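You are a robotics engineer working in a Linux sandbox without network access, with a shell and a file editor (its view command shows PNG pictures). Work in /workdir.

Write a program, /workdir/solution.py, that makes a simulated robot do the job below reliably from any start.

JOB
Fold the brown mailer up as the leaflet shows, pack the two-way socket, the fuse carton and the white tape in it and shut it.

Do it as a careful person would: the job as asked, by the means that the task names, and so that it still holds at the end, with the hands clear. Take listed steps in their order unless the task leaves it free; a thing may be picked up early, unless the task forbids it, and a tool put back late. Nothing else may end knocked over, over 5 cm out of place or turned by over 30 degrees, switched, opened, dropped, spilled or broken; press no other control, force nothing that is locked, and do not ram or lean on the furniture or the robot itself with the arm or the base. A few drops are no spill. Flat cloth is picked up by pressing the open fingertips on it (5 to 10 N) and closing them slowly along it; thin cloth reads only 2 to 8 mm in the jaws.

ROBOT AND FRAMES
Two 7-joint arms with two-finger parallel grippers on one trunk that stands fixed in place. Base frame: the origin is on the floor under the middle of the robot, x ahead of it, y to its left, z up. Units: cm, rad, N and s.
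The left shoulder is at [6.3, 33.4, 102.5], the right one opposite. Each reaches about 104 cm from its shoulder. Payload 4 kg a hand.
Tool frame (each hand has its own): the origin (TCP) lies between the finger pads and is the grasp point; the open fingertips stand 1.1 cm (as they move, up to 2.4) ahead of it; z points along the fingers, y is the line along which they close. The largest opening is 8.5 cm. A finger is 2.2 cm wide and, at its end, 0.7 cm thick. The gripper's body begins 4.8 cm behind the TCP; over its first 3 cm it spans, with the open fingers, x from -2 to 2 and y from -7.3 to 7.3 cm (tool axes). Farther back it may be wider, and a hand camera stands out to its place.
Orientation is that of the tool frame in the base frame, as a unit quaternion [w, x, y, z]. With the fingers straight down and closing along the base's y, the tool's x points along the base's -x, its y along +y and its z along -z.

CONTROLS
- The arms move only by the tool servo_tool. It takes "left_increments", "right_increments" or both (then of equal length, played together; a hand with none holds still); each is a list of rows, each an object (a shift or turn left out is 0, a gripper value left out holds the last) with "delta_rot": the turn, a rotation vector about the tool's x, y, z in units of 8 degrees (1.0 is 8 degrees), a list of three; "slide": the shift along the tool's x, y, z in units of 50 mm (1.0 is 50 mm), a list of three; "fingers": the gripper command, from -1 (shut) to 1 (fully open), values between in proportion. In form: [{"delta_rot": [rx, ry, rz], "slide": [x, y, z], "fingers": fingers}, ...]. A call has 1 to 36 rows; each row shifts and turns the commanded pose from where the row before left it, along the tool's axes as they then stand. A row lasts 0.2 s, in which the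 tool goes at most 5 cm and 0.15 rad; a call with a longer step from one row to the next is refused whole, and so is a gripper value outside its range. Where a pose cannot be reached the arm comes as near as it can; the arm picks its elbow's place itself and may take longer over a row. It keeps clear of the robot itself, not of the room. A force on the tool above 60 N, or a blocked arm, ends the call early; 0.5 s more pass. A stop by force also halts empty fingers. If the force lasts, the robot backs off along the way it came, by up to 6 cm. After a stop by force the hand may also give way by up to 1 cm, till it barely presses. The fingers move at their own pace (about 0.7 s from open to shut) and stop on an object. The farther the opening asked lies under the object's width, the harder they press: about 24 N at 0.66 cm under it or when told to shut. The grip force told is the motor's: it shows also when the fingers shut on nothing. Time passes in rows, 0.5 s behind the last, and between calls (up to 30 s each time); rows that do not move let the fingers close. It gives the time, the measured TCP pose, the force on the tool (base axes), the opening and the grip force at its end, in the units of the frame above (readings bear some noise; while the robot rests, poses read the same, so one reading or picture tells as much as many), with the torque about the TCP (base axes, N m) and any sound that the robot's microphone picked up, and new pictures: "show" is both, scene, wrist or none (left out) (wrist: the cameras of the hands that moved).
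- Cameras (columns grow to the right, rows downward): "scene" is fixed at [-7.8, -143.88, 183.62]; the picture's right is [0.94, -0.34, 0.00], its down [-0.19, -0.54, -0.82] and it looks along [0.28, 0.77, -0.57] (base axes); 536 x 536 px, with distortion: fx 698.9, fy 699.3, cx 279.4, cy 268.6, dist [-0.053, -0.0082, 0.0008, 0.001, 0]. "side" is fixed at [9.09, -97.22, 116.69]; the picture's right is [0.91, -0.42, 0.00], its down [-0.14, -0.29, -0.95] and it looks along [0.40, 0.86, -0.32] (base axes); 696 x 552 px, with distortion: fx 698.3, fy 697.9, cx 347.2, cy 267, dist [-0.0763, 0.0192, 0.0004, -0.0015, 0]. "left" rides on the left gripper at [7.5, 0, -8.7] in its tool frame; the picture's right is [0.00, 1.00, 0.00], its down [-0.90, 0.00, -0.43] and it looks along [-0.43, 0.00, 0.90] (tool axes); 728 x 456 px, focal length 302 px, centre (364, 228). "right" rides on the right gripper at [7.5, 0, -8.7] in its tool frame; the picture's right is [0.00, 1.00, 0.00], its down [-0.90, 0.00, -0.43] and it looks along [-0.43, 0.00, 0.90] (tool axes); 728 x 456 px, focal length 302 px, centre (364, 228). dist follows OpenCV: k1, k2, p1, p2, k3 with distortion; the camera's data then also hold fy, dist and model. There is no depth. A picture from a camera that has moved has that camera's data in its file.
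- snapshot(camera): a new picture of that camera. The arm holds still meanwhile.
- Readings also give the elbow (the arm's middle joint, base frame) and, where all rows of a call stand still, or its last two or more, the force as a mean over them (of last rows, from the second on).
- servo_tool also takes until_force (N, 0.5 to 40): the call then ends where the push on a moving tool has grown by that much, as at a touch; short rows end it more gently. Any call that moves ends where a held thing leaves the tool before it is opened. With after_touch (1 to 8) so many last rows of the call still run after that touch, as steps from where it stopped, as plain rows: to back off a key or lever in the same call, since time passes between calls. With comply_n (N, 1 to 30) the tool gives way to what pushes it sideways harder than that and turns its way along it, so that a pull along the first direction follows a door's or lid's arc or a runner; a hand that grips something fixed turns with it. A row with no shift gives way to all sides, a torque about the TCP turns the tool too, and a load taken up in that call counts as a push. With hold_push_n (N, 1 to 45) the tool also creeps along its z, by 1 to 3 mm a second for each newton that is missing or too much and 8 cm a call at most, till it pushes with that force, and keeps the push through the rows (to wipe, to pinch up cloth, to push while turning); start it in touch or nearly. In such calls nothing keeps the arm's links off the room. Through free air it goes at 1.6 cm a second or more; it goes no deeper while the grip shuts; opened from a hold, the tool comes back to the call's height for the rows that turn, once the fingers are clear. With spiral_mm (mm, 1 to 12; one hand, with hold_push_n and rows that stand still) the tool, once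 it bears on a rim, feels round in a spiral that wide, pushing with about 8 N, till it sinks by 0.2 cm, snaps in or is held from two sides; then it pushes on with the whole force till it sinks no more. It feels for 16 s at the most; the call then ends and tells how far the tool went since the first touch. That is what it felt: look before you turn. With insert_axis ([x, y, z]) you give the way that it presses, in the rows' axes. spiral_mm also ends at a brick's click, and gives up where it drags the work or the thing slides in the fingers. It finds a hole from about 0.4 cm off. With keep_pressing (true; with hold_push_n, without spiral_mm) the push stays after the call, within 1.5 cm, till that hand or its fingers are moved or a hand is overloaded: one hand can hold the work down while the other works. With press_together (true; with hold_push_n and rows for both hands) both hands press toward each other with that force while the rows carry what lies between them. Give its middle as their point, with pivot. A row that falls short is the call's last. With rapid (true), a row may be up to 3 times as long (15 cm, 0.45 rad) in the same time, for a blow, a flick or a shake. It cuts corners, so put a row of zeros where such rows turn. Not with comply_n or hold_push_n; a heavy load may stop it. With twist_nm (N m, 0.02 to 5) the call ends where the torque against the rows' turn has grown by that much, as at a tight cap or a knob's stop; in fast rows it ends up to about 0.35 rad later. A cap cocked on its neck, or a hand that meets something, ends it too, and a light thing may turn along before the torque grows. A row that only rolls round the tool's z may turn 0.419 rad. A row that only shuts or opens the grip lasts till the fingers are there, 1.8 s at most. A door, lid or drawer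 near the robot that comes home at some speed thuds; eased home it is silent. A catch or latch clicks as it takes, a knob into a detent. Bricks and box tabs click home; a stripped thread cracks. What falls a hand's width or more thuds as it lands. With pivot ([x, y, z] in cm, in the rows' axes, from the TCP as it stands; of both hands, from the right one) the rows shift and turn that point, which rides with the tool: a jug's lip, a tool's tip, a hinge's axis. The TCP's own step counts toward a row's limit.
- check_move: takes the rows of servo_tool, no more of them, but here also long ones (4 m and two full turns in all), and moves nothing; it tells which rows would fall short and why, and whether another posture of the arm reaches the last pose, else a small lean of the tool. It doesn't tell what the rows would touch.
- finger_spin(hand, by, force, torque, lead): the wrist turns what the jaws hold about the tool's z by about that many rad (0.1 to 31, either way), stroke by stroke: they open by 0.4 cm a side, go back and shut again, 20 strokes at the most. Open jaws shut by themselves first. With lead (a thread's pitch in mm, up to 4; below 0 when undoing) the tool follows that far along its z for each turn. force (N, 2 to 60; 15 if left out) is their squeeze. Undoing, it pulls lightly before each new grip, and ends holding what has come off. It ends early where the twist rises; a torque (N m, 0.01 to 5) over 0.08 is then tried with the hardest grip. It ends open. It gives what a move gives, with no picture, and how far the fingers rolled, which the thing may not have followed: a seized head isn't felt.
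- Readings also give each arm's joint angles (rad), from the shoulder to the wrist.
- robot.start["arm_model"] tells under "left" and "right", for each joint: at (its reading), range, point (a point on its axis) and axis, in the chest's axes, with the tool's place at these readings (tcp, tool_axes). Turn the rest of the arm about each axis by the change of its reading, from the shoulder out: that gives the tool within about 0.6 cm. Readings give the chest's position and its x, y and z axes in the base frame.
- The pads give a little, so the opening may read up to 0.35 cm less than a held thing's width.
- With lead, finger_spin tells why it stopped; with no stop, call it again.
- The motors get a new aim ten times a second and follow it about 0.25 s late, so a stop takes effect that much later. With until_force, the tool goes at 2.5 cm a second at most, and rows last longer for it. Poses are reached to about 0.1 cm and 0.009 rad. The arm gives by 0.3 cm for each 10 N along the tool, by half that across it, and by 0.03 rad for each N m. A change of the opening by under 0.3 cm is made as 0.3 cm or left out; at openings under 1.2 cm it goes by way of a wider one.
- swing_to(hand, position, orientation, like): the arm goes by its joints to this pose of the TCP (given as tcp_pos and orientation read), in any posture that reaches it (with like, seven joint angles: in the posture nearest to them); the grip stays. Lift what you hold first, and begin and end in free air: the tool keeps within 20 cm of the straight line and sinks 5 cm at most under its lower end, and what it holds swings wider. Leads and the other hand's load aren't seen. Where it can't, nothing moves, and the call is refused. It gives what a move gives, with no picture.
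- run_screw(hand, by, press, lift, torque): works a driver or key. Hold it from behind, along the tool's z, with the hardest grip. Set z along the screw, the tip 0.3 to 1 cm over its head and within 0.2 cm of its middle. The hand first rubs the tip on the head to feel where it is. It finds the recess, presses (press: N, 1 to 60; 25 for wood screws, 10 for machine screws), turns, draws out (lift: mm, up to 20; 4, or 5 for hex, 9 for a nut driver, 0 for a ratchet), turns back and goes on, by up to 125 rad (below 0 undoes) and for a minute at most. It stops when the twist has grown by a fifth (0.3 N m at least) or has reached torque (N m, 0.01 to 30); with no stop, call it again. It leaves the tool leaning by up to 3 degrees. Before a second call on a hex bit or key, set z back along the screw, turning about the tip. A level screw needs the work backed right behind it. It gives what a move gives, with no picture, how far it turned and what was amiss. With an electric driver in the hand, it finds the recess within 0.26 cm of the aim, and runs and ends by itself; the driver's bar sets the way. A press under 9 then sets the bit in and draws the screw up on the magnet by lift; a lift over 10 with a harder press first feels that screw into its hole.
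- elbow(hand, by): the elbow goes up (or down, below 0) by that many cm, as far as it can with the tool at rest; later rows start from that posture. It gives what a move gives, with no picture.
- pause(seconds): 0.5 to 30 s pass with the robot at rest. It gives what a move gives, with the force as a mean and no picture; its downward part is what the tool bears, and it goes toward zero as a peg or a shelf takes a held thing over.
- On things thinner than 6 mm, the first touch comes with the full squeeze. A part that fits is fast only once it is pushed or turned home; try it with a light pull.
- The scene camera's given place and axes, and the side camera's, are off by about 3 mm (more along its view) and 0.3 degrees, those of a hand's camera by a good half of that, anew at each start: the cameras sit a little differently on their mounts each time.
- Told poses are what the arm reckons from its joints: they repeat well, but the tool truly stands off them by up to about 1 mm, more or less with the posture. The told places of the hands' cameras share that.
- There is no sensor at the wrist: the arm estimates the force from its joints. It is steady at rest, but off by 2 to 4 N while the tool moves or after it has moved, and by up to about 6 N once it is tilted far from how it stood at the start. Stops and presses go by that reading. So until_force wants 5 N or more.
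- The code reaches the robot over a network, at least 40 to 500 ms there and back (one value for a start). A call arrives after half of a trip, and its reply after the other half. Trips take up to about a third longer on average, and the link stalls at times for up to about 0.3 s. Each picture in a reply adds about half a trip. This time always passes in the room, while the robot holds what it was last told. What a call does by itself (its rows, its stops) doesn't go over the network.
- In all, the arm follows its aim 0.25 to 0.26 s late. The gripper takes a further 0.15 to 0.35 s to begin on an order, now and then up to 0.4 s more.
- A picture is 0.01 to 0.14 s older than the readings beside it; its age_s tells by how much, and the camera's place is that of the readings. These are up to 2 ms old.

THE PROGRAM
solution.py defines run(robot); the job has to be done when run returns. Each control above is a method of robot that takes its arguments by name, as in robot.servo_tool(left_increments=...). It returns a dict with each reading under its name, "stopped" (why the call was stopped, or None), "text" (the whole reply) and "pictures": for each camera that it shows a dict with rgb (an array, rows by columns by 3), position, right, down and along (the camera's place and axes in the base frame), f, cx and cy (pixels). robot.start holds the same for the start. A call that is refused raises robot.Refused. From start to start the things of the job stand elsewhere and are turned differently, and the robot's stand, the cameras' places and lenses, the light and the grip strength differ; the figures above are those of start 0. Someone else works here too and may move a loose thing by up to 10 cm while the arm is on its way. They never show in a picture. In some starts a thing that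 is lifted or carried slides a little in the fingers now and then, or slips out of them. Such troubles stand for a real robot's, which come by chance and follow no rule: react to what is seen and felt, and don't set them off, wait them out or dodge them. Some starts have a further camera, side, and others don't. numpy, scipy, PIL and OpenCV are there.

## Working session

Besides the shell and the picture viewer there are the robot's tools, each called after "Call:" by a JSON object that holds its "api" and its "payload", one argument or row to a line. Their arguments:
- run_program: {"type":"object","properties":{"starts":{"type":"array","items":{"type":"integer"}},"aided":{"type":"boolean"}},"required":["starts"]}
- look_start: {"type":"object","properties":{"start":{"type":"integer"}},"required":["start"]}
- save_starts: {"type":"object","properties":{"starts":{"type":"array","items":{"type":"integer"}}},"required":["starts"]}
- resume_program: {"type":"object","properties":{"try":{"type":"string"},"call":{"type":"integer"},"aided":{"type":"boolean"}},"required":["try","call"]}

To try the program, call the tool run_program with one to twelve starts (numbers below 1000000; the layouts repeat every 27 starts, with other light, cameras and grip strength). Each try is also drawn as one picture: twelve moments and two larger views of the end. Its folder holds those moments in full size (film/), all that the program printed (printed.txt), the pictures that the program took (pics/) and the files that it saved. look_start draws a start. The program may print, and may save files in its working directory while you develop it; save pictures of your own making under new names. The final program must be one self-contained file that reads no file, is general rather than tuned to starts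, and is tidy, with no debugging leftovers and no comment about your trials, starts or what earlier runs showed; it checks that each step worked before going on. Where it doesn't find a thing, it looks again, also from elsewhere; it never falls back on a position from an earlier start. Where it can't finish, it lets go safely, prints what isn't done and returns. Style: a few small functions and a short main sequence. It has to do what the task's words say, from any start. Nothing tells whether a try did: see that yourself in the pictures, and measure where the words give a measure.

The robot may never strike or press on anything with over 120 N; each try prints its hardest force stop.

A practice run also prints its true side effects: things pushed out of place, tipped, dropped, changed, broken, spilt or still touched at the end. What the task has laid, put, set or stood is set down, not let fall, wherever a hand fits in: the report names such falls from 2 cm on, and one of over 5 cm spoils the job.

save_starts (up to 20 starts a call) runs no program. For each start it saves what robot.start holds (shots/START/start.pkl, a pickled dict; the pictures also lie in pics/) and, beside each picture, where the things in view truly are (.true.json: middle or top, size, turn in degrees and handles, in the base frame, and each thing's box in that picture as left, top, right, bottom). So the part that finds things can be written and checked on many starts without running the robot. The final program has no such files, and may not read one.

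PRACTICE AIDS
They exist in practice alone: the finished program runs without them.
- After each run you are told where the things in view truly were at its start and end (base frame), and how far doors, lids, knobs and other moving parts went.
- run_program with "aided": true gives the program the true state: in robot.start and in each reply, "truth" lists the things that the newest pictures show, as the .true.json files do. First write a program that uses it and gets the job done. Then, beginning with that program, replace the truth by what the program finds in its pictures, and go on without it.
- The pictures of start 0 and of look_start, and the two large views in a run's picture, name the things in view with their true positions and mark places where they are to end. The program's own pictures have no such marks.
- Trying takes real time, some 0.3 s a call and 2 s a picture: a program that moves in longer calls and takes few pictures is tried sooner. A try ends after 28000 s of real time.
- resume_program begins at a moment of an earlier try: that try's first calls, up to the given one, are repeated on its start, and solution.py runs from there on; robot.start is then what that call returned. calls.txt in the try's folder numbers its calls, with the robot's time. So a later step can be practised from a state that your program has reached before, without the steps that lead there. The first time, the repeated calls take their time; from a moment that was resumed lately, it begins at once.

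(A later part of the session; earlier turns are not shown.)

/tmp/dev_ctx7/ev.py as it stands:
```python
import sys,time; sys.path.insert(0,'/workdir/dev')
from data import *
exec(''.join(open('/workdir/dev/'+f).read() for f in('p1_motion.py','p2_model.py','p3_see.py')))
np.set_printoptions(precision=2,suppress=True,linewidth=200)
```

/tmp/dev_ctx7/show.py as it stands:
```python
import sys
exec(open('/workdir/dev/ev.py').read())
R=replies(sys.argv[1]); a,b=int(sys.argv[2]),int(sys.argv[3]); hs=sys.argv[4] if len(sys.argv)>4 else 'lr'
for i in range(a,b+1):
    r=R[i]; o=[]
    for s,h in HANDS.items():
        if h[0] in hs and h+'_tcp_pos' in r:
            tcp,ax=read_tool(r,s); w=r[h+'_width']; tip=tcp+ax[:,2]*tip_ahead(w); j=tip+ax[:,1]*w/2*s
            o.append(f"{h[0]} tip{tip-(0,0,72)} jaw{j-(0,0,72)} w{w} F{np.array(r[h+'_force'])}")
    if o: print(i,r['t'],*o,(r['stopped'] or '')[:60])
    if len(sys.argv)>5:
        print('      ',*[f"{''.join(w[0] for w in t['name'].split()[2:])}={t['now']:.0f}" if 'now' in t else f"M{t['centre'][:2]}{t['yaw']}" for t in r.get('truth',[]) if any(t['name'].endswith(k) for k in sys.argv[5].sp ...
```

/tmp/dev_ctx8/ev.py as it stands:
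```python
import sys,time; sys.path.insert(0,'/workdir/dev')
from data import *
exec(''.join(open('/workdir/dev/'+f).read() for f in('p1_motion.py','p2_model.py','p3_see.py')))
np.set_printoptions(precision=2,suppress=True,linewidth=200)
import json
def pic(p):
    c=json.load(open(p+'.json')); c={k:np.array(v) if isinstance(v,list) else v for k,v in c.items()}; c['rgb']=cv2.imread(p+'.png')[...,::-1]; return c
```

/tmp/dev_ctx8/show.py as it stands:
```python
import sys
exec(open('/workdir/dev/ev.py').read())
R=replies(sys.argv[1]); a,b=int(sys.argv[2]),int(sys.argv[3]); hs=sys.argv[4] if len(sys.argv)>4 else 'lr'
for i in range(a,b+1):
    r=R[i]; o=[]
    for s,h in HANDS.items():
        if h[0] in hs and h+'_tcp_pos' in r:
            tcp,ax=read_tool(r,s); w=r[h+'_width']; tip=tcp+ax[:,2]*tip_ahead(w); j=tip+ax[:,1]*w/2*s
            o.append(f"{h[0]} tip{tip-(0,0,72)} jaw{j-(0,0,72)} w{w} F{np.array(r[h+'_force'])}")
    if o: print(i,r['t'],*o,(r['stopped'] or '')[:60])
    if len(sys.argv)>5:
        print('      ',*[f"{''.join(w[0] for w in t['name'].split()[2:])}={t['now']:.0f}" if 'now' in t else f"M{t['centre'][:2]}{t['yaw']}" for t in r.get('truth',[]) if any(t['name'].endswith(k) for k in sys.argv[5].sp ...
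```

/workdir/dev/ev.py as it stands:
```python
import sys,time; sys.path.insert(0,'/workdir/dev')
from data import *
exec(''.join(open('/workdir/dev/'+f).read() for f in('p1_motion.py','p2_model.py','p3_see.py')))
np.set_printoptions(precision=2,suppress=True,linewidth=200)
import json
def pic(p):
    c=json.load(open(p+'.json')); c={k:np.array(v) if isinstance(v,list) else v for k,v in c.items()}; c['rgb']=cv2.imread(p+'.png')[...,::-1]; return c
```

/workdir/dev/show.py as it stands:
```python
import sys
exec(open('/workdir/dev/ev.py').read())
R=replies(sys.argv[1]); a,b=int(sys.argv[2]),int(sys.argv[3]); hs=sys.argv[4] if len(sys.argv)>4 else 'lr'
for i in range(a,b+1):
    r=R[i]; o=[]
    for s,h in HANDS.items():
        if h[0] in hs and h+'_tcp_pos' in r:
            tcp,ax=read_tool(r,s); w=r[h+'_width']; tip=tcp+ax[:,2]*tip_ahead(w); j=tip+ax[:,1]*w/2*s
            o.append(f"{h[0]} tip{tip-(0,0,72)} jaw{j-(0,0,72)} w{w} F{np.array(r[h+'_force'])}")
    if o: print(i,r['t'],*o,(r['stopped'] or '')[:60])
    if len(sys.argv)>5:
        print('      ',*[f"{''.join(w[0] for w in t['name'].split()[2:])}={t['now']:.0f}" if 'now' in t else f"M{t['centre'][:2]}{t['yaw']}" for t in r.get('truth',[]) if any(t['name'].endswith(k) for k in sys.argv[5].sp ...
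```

View /workdir/runs/058_start36/film.png

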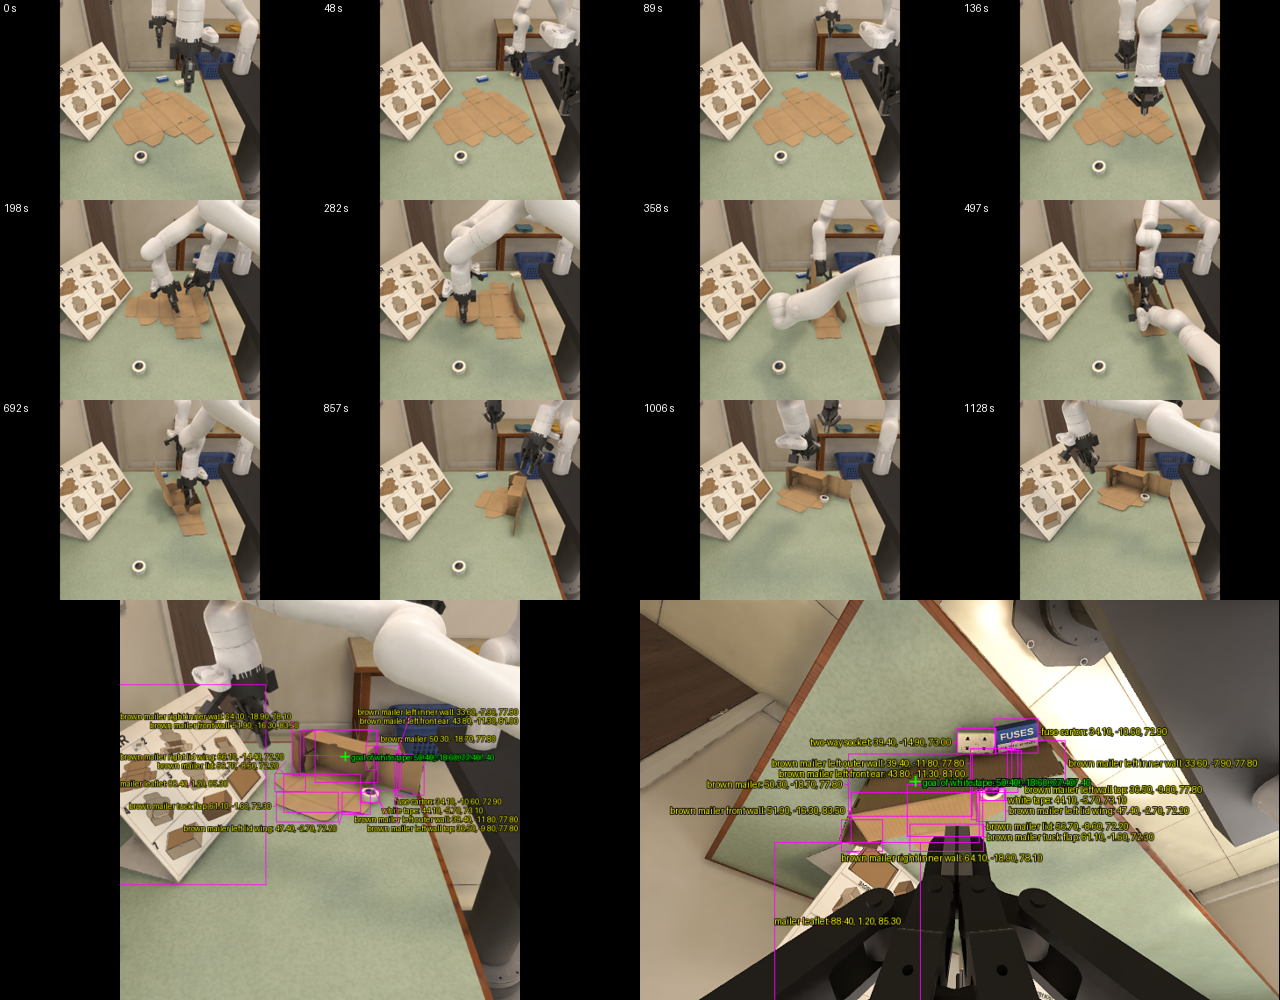

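```bash
cd /workdir; python3 dev/show.py 058_start36 199 222 lr "mailer,left front ear,left back ear,back wall,front wall,lid" | sed 's/ jaw\[[^]]*\]//g; s/  */ /g' | paste - - | cut -c1-220
```

```text
199 485.9 r tip[44.93 -2.27 0.24] w4.08 F[-3.7 -3.8 19.8] l tip[41.69 26.53 12.05] w0.0 F[ 0.1 -1.1 -0.5] 	 M[45.5, -0.3]-89.0 fw=82 bw=82 l=0 lfe=-24 lbe=-25
200 486.6 r tip[44.93 -2.27 0.24] w4.08 F[ 0. 0. 17.6] l tip[41.7 26.53 12.04] w0.0 F[ 0.2 -1. -0.4] 	 M[45.5, -0.3]-89.0 fw=82 bw=82 l=0 lfe=-24 lbe=-25
201 489.2 r tip[44.93 -2.27 0.24] w4.08 F[ 0.1 0.3 17.4] l tip[56.17 15.27 5.58] w0.0 F[-2.1 1.5 -2.7] 	 M[45.5, -0.3]-89.0 fw=82 bw=82 lbe=-25 l=0
202 493.6 r tip[44.95 -2.5 0.29] w4.0 F[1.6 0.3 1.3] l tip[48.26 12.21 2.79] w0.0 F[-2.1 0.2 -3.2] stopped in row 18 (right hand): the held thing left the tool	 M[44.8, -1.7]-84.0 lbe=30 bw=90 fw=82 l=0
203 496.8 r tip[44.93 -2.48 0.25] w4.08 F[ 1.1 -1.2 17.1] l tip[48.33 6.4 2.75] w0.0 F[-3.5 1. -2.7] 	 M[44.8, -1.7]-84.0 lbe=151 fw=82 bw=74 lfe=-24
204 507.4 r tip[44.93 -2.48 0.25] w4.08 F[ 1.1 -1.1 16.8] l tip[48.28 6.37 2.79] w0.0 F[-3.5 0.2 -2.6] 	 M[44.8, -1.7]-84.0 lbe=149 fw=82 bw=74 lfe=-24
205 510.1 r tip[44.93 -2.47 0.25] w4.08 F[ 1. -1.2 17.1] l tip[47.44 10.91 2.7 ] w0.0 F[-1.9 0.6 -3.8] 	 M[44.8, -1.7]-84.0 lbe=88 fw=82 bw=73 lfe=-24
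206 511.3 r tip[44.93 -2.47 0.25] w4.08 F[ 1.2 -1.3 16.7] l tip[47.12 18.92 5.79] w0.0 F[-2.3 -0.7 -4.1] 	 M[44.8, -1.7]-84.0 fw=82 bw=73 lbe=88 l=0
207 513.1 r tip[44.93 -2.48 0.25] w4.08 F[ 1.1 -0.7 16.5] l tip[34. 14.57 5.52] w0.0 F[-2.9 0.9 -4.9] 	 M[44.8, -1.7]-84.0 fw=82 bw=73 lfe=-24 lbe=88 l=0
208 519.7 r tip[44.93 -2.46 0.25] w4.08 F[ 0.9 -1.6 17.2] l tip[42.51 6.15 2.76] w0.0 F[-2.2 1.1 -4.7] 	 M[44.8, -1.7]-84.0 lbe=88 lfe=-24 fw=82 bw=73
209 530.2 r tip[44.93 -2.46 0.25] w4.08 F[ 1. -1.5 17. ] l tip[42.53 6.19 2.74] w0.0 F[-2.2 1.1 -4.5] 	 M[44.8, -1.7]-84.0 lbe=88 lfe=-24 fw=82 bw=73
210 533.0 r tip[44.94 -2.46 0.25] w4.08 F[ 1. -1.6 17.2] l tip[43.08 10.8 2.71] w0.0 F[-2.3 1.9 -5.3] 	 M[44.8, -1.7]-84.0 fw=82 bw=73 lbe=88 lfe=-24
211 534.2 r tip[44.94 -2.46 0.25] w4.08 F[ 1.4 -1. 17.2] l tip[42.82 18.86 5.76] w0.0 F[-3. 1.3 -4.3] 	 M[44.8, -1.7]-84.0 fw=82 bw=73 lbe=88 l=0 lfe=-24
212 535.8 r tip[44.71 -2.65 0.25] w4.12 F[-3. -3.6 19.2] l tip[36.65 7.39 4.43] w0.0 F[ 0.6 3.2 -4.6] 	 M[44.4, -2.0]-80.0 lfe=-26 bw=74 fw=77 lbe=88 l=0
213 538.8 r tip[44.71 -2.64 0.25] w4.12 F[-2.8 -3.9 19.7] l tip[36.73 7.28 4.51] w0.0 F[ 0.1 -0.3 -3.6] 	 M[44.4, -2.0]-80.0 lfe=-26 bw=74 fw=77 lbe=88 l=0
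214 540.3 r tip[44.72 -2.64 0.25] w4.12 F[-2.7 -3.9 19.6] l tip[35.95 21.11 4.53] w0.0 F[-3.3 -0.8 -3.7] 	 M[44.4, -2.0]-80.0 bw=74 fw=77 lbe=88 l=0 lfe=-26
215 543.9 r tip[44.72 -2.63 0.25] w4.12 F[-2.4 -3.2 19.3] l tip[50.69 16.93 17.87] w5.0 F[-2. 1.1 -3.9] 	 M[44.4, -2.0]-80.0 bw=74 fw=77 lbe=88 l=0 lfe=-26
216 546.4 r tip[44.79 -2.59 0.25] w4.12 F[-1.5 -3.3 19.2] l tip[50.59 11.55 13.45] w0.36 F[-5.7 2.4 -2.4] 	 M[44.4, -2.0]-80.0 bw=75 fw=77 lbe=88 l=12 lfe=-25
217 551.2 r tip[45.1 -2.52 0.24] w4.08 F[ 1.7 -1.4 14.8] l tip[56.34 11.68 11.35] w0.4 F[ 0.3 3.2 -3.6] 	 M[44.9, -1.9]-83.0 fw=77 bw=69 lbe=88 l=-12 lfe=-24
218 557.8 r tip[45.09 -2.52 0.24] w4.08 F[ 1.7 -1.4 15.2] l tip[56.35 11.67 11.34] w0.4 F[ 0.9 2.7 -3.5] 	 M[44.9, -1.9]-83.0 fw=77 bw=69 lbe=88 l=-12 lfe=-24
219 560.8 r tip[45.09 -2.55 0.24] w4.08 F[ 2.6 -1.4 15. ] l tip[53.02 11.34 13.02] w0.32 F[ 0.4 -0.6 -3.9] 	 M[44.9, -2.0]-83.0 bw=81 fw=77 lbe=88 l=-8 lfe=-24
220 563.1 r tip[45.08 -2.55 0.24] w4.08 F[ 2.6 -1.5 14.6] l tip[54.53 22.85 17.23] w3.0 F[-1.1 0.7 -2.7] 	 M[44.9, -2.0]-83.0 bw=77 fw=77 lbe=88 l=-2 lfe=-24
221 564.9 r tip[44.94 -2.4 12.33] w4.76 F[ 1.1 -0.4 0.4] l tip[54.52 22.85 17.2 ] w3.0 F[-0.8 0.7 -3. ] 	 M[44.9, -2.0]-83.0 l=-2 bw=77 fw=77 lbe=88 lfe=-24
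222 567.4 r tip[ 43.41 -27.49 12.01] w0.0 F[ 1.5 -0.1 -0.3] l tip[54.52 22.86 17.2 ] w3.0 F[-1.1 0.9 -3. ] 	 M[44.9, -2.0]-83.0 lbe=88
```

```bash
cd /workdir; ls dev; wc -l dev/p*.py; cat dev/all dev/final; cat dev/p0_head.py
```

```text
all
d5.py
data.py
dbg.py
dry
ev.py
fake.py
final
hist.py
items.py
lg
lib0.py
lid.py
looks.py
m.png
m2.png
maps.py
mk
offline.py
p0_head.py
p1_motion.py
p2_model.py
p3_see.py
p4_fold.py
p4_v1.py
p5_lay.py
p6_pack.py
p7_main.py
prs.py
q.py
sheet.py
show.py
srch.py
summ.py
t1.py
t10.py
t11.py
t2.py
t3.py
t4.py
t5.py
t6.py
t7.py
t8.py
t9.py
tc.py
vis.py
    1 dev/p0_head.py
  252 dev/p1_motion.py
   51 dev/p2_model.py
  166 dev/p3_see.py
  423 dev/p4_fold.py
  201 dev/p4_v1.py
  272 dev/p5_lay.py
  104 dev/p6_pack.py
   68 dev/p7_main.py
   17 dev/prs.py
 1555 total
#!/bin/bash
/workdir/dev/mk p1_motion.py p2_model.py p3_see.py p4_fold.py p5_lay.py p6_pack.py dbg.py d5.py p7_main.py $1
#!/bin/bash
cd /workdir/dev; cat p0_head.py p1_motion.py p2_model.py p3_see.py p4_fold.py p5_lay.py p6_pack.py p7_main.py | grep -v '#dev$' | sed 's/ and not Dbg.dry//' > ../solution.py
python3 -m py_compile ../solution.py; grep -n 'Dbg' ../solution.py
"""Folds the mailer, packs the socket, the fuse carton and the tape in it and shuts it."""
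```

```bash
cd /workdir; cat dev/p1_motion.py dev/p2_model.py
```

```text
import re
from contextlib import contextmanager, suppress

import cv2
import numpy as np
from scipy.spatial.transform import Rotation as Rot

HANDS = {1: "right", -1: "left"}
FINGERS_DOWN = np.diag([1.0, -1.0, -1.0])
TABLE, FREE_AIR = 72.0, 80.5


class Failed(Exception):
    """A step that could not be done."""


def vec(*values):
    return np.array(values, float)


def sin(degrees):
    return np.sin(np.radians(degrees))


def cos(degrees):
    return np.cos(np.radians(degrees))


def wrap(degrees, period=360.0):
    return (degrees + period / 2) % period - period / 2


def turn2(degrees):
    return np.array([[cos(degrees), -sin(degrees)], [sin(degrees), cos(degrees)]])


def turn3(axis, degrees):
    return Rot.from_rotvec(np.radians(degrees) * np.asarray(axis, float)).as_matrix()


# ---------------------------------------------------------------- hand poses
# A pose is [x, y, z, lean x, lean y, heading, opening]: the point between the
# fingertips, how far the hand leans from upright (degrees), the side that its
# camera is on (degrees) and the opening.

def pose(x, y, z, lean=(0, 0), heading=90, opening=0):
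    return vec(x, y, z, *lean, heading, opening)


def shifted(p, dx=0, dy=0, dz=0, opening=None):
    return vec(p[0] + dx, p[1] + dy, p[2] + dz, *p[3:6], p[6] if opening is None else opening)


def tip_ahead(opening):
    """How far the fingertips stand ahead of the TCP."""
    return 2.4 - 5.7 * (cos(6) - np.sqrt(1 - (max(opening, 0) / 11.4 - sin(6)) ** 2))


def axes_of(p):
    return turn3((-p[4], p[3], 0), 1) @ turn3((0, 0, 1), p[5]) @ FINGERS_DOWN


def tool_of(p):
    axes = axes_of(p)
    return p[:3] - axes[:, 2] * tip_ahead(p[6]), axes


def pose_of(tip, axes, heading_near, opening):
    back = -axes[:, 2]
    lean = back[:2] / max(np.hypot(*back[:2]), 1e-9) * np.degrees(np.arccos(min(back[2], 1.0)))
    x = turn3((-lean[1], lean[0], 0), -1) @ axes[:, 0]
    heading = heading_near + wrap(np.degrees(np.arctan2(x[1], x[0])) - heading_near)
    return vec(*tip, *lean, heading, opening)


def read_tool(reply, side):
    w, x, y, z = reply[HANDS[side] + "_orientation"]
    return vec(*reply[HANDS[side] + "_tcp_pos"]), Rot.from_quat([x, y, z, w]).as_matrix()


class Frame:
    """A level frame on the table. Poses are written for the right hand and mirrored for the left."""

    def __init__(self, x, y, z, yaw):
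        self.origin, self.yaw = vec(x, y, z), yaw

    def points(self, local):
        return np.asarray(local, float) @ turn3((0, 0, 1), self.yaw).T + self.origin

    def local(self, points):
        return (np.asarray(points, float) - self.origin) @ turn3((0, 0, 1), self.yaw)

    def place(self, side, p):
        heading = p[5] if side > 0 else 180 - p[5]
        lean = turn2(self.yaw) @ (side * p[3], p[4])
        return vec(*self.points((side * p[0], p[1], p[2])), *lean, heading + self.yaw, p[6])

    def unplace(self, side, p):
        (u, v, z), lean, heading = self.local(p[:3]), turn2(-self.yaw) @ p[3:5], p[5] - self.yaw
        return vec(side * u, v, z, side * lean[0], lean[1], heading if side > 0 else 180 - heading, p[6])


class Kinematics:
    """One arm's joints, to choose postures and to know what it reaches."""

    def __init__(self, start, side):
        model, chest = start["arm_model"][HANDS[side]], vec(*start["chest position"])
        self.at, self.limits = vec(*model["at"]), np.array(model["range"])
        self.points, self.axes = np.array(model["point"]) + chest, np.array(model["axis"])
        self.tcp, self.tool = vec(*model["tcp"]) + chest, read_tool(start, side)[1]

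    def forward(self, q):
        turn, shift, points, axes = np.eye(3), np.zeros(3), [], []
        steps = Rot.from_rotvec(self.axes * (q - self.at)[:, None]).as_matrix()
        for point, axis, step in zip(self.points, self.axes, steps):
            points.append(turn @ point + shift)
            axes.append(turn @ axis)
            shift, turn = shift + turn @ (point - step @ point), turn @ step
        return turn @ self.tcp + shift, turn @ self.tool, np.array(points), np.array(axes)

    def solve(self, p):
        """Joint angles with the elbow up for a pose, or None if it is out of reach."""
        tcp, tool = tool_of(p)
        bearing = np.arctan2(*(tcp - self.points[0])[1::-1])
        rest = vec(-bearing, 0.6, 0, 1.5, 0, 1.1, 0)
        q = rest + vec(0, 0, 0, 0, 0, 0, np.clip(np.radians(p[5]) - bearing, -3, 3) * self.roll_sign())
        for i in range(60):
            at, axes_now, points, axes = self.forward(q)
            error = np.r_[(tcp - at) / 30, Rot.from_matrix(tool @ axes_now.T).as_rotvec()]
            jacobian = np.vstack([np.cross(axes, at - points).T / 30, axes.T])
            inverse = jacobian.T @ np.linalg.inv(jacobian @ jacobian.T + 1e-3 * np.eye(6))
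            step = inverse @ error
            if i < 45:
                step += (np.eye(7) - inverse @ jacobian) @ ((rest - q) * vec(0, 0.3, 0.3, 0, 0.1, 0.15, 0))
            q = np.clip(q + step * min(1, 0.4 / max(np.abs(step).max(), 1e-9)), *self.limits.T)
        return q if np.linalg.norm(error) < 0.01 else None

    def roll_sign(self):
        return -np.sign(self.axes[6] @ self.tool[:, 2])


class Arms:
    """Moves the hands through lists of poses and keeps track of what they were told."""

    def __init__(self, robot):
        self.robot, self.reply, self.clicks = robot, robot.start, 0
        self.kinematics = {side: Kinematics(robot.start, side) for side in HANDS}
        self.told = {side: pose(0, 0, 0, heading=0, opening=8.5) for side in HANDS}
        for side in HANDS:
            self.told[side] = self.measured(side)

    def note(self, reply):
        self.reply = reply
        self.clicks += str(reply.get("heard")).count("click")

    def reading(self, side, name):
        return np.array(self.reply[f"{HANDS[side]}_{name}"])

    def measured(self, side):
        tcp, axes = read_tool(self.reply, side)
        heading, opening = self.told[side][5:]
        return pose_of(tcp + axes[:, 2] * tip_ahead(opening), axes, heading, opening)

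    def lag(self, side):
        """How far the hand is from where it was told to be."""
        return (self.measured(side) - self.told[side])[:3]

    def from_shoulder(self, side, point):
        """The distance and the bearing of a point."""
        x, y = vec(*point[:2]) - self.kinematics[side].points[1][:2]
        return np.hypot(x, y), np.degrees(np.arctan2(y, x))

    def swing(self, side, p):
        """Goes by the joints to a pose in free air, in a posture with the elbow up."""
        p = shifted(p, opening=self.told[side][6])
        like = self.kinematics[side].solve(p)
        if like is None:
            raise Failed("a pose is out of reach")
        tcp, axes = tool_of(p)
        self.reply = self.robot.swing_to(hand=HANDS[side], position=tcp.tolist(), like=like.tolist(),
                                         orientation=np.roll(Rot.from_matrix(axes).as_quat(), 1).tolist())
        self.told[side] = p

    def settle(self):
        """Brings the elbows, which wander in the course of the work, back up and apart."""
        for side in HANDS:
            with suppress(Failed, self.robot.Refused):
                self.swing(side, self.told[side])

    def unflip(self, side):
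        """Brings a wrist that has gone over to its mirrored posture back: straightened, it turns in place."""
        if self.reading(side, "joint angles")[5] > 0:
            return
        start = self.told[side]
        for _ in range(3):
            straighter = self.reading(side, "joint angles") * vec(1, 1, 1, 1, 1, 0.4, 1)
            axes = self.kinematics[side].forward(straighter)[1]
            self.go(side, pose_of((50, start[1], start[2] + 8), axes, *start[5:]))
        self.swing(side, self.told[side])
        self.go(side, start)

    def steps(self, ways, step):
        """Cuts the ways, which have equally many poses, into steps that one row can make."""
        now = {side: self.told[side] for side in ways}
        for leg in zip(*ways.values()):
            goal = dict(zip(ways, leg))
            count = 1
            for side in ways:
                change = goal[side] - now[side]
                angle = np.hypot(*change[3:5]) + abs(change[5])
                length = np.linalg.norm(change[:3]) + 0.04 * np.hypot(*change[3:5]) + 0.2 * abs(change[6])
                count = max(count, int(np.ceil(max(length / step, angle / 8, abs(change[6]) / 2) - 1e-6)))
            for i in range(1, count + 1):
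                yield {side: now[side] + (goal[side] - now[side]) * i / count for side in ways}
            now = goal

    def move(self, ways, step=4.0, carrying=False, **options):
        """Runs {side: poses}. False if a wanted touch or the loss of what is carried ended it early."""
        steps = list(self.steps(ways, step))
        for first in range(0, len(steps), 36):
            rows = {HANDS[side] + "_increments": [] for side in ways}
            for poses in steps[first:first + 36]:
                for side, p in poses.items():
                    rows[HANDS[side] + "_increments"].append(row(self.told[side], p))
                    self.told[side] = p
            self.note(self.robot.servo_tool(**rows, **options))
            stop = self.reply["stopped"]
            if not stop and "out of reach" not in self.reply["text"]:
                for side in ways:
                    if self.told[side][2] > FREE_AIR:
                        self.told[side][:3] += 0.4 * self.lag(side)
                continue
            wanted, self.told = self.told, {side: self.measured(side) for side in HANDS}
            slipped = re.search(r"row (\d+).*left the tool", stop or "")
            if slipped and not carrying:
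                rest = [{**wanted, **poses} for poses in steps[first + int(slipped[1]):] or steps[-1:]]
                return self.move({side: [poses[side] for poses in rest] for side in HANDS}, step, **options)
            if slipped or stop and "until_force" in options:
                return False
            raise Failed(stop or "a pose is out of reach")
        return True

    def go(self, side, *poses, **options):
        return self.move({side: poses}, **options)


def row(old, new):
    (tcp, axes), (next_tcp, next_axes) = tool_of(old), tool_of(new)
    return {"slide": (axes.T @ (next_tcp - tcp) / 5).tolist(),
            "delta_rot": (Rot.from_matrix(axes.T @ next_axes).as_rotvec(degrees=True) / 8).tolist(),
            "fingers": float(np.clip(new[6] / 4.25 - 1, -1, 1))}



# ---------------------------------------------------------------- the blank
# Its frame has u to the right and v toward the lid, from the middle of the base.

CARD = 0.3
WALL_V, SIDE_U, EAR_U, WING_U = 5.65, 9.83, 9.48, 8.7
LID_V, TUCK_V, HEIGHT = 11.97, 22.93, 6.31
LID, HINGE_Z = TUCK_V - LID_V, HEIGHT + CARD / 2


def mirrored(half):
    return half + [(-u, v) for u, v in half[::-1]]


def make_panels():
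    """name: (parent, a point on its crease, the way out from the crease, outline when flat)"""
    notch = [(1.1 * sin(a), -11.95 + 1.1 * cos(a)) for a in (15, 50, 90)]
    panels = {
        "base": (None, None, None, mirrored([(SIDE_U, -WALL_V), (SIDE_U, WALL_V)])),
        "front": ("base", (0, -WALL_V), (0, -1), mirrored(notch + [(9.55, -11.95), (9.55, -WALL_V)])),
        "back": ("base", (0, WALL_V), (0, 1), mirrored([(9.55, WALL_V), (9.55, LID_V)])),
        "lid": ("back", (0, LID_V), (0, 1), mirrored([(8.8, LID_V), (8.8, TUCK_V)])),
        "tuck": ("lid", (0, TUCK_V), (0, 1), mirrored([(8.3, TUCK_V), (8.3, 26.7), (7.7, 28.1), (6.3, 28.7)]))}
    ear = [(EAR_U, 5.95), (14.75, 5.95), (14.75, 10.2), (12.3, 11.6), (EAR_U, 11.7)]
    inner = [(16.81, 5.4), (22.95, 5.1), (22.95, 3.9), (23.2, 3.7), (23.2, 2.2), (22.95, 2.0)]
    for s in HANDS:
        for name, parent, crease, outline in [
                ("front ear", "front", EAR_U, [(u, -v) for u, v in ear]),
                ("back ear", "back", EAR_U, ear),
                ("wing", "lid", WING_U, [(8.7, 12.25), (11, 13), (13, 15.2), (14.2, 17), (14.2, 20.45), (8.7, 22.4)]),
                ("outer", "base", SIDE_U, [(SIDE_U, -5.8), (16.14, -5.8), (16.14, 5.8), (SIDE_U, 5.8)]),
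                ("top", ("outer", s), 16.14, [(16.14, -5.8), (16.81, -5.8), (16.81, 5.8), (16.14, 5.8)]),
                ("inner", ("top", s), 16.81, inner + [(u, -v) for u, v in inner[::-1]])]:
            panels[name, s] = (parent, (s * crease, 0), (s, 0), [(s * u, v) for u, v in outline])
    return panels


PANELS = make_panels()


def folded(name, angles, points=None, z=CARD / 2):
    """Where points of a panel (by default its outline) are, with the creases at these angles."""
    points = np.asarray(PANELS[name][3] if points is None else points, float)
    points = np.concatenate([points[..., :2], np.full(points.shape[:-1] + (1,), z)], -1)
    while name != "base":
        parent, crease, (du, dv), _ = PANELS[name]
        pivot = vec(*crease, CARD / 2)
        points = (points - pivot) @ turn3((dv, -du, 0), angles.get(name, 0)).T + pivot
        name = parent
    return points
```

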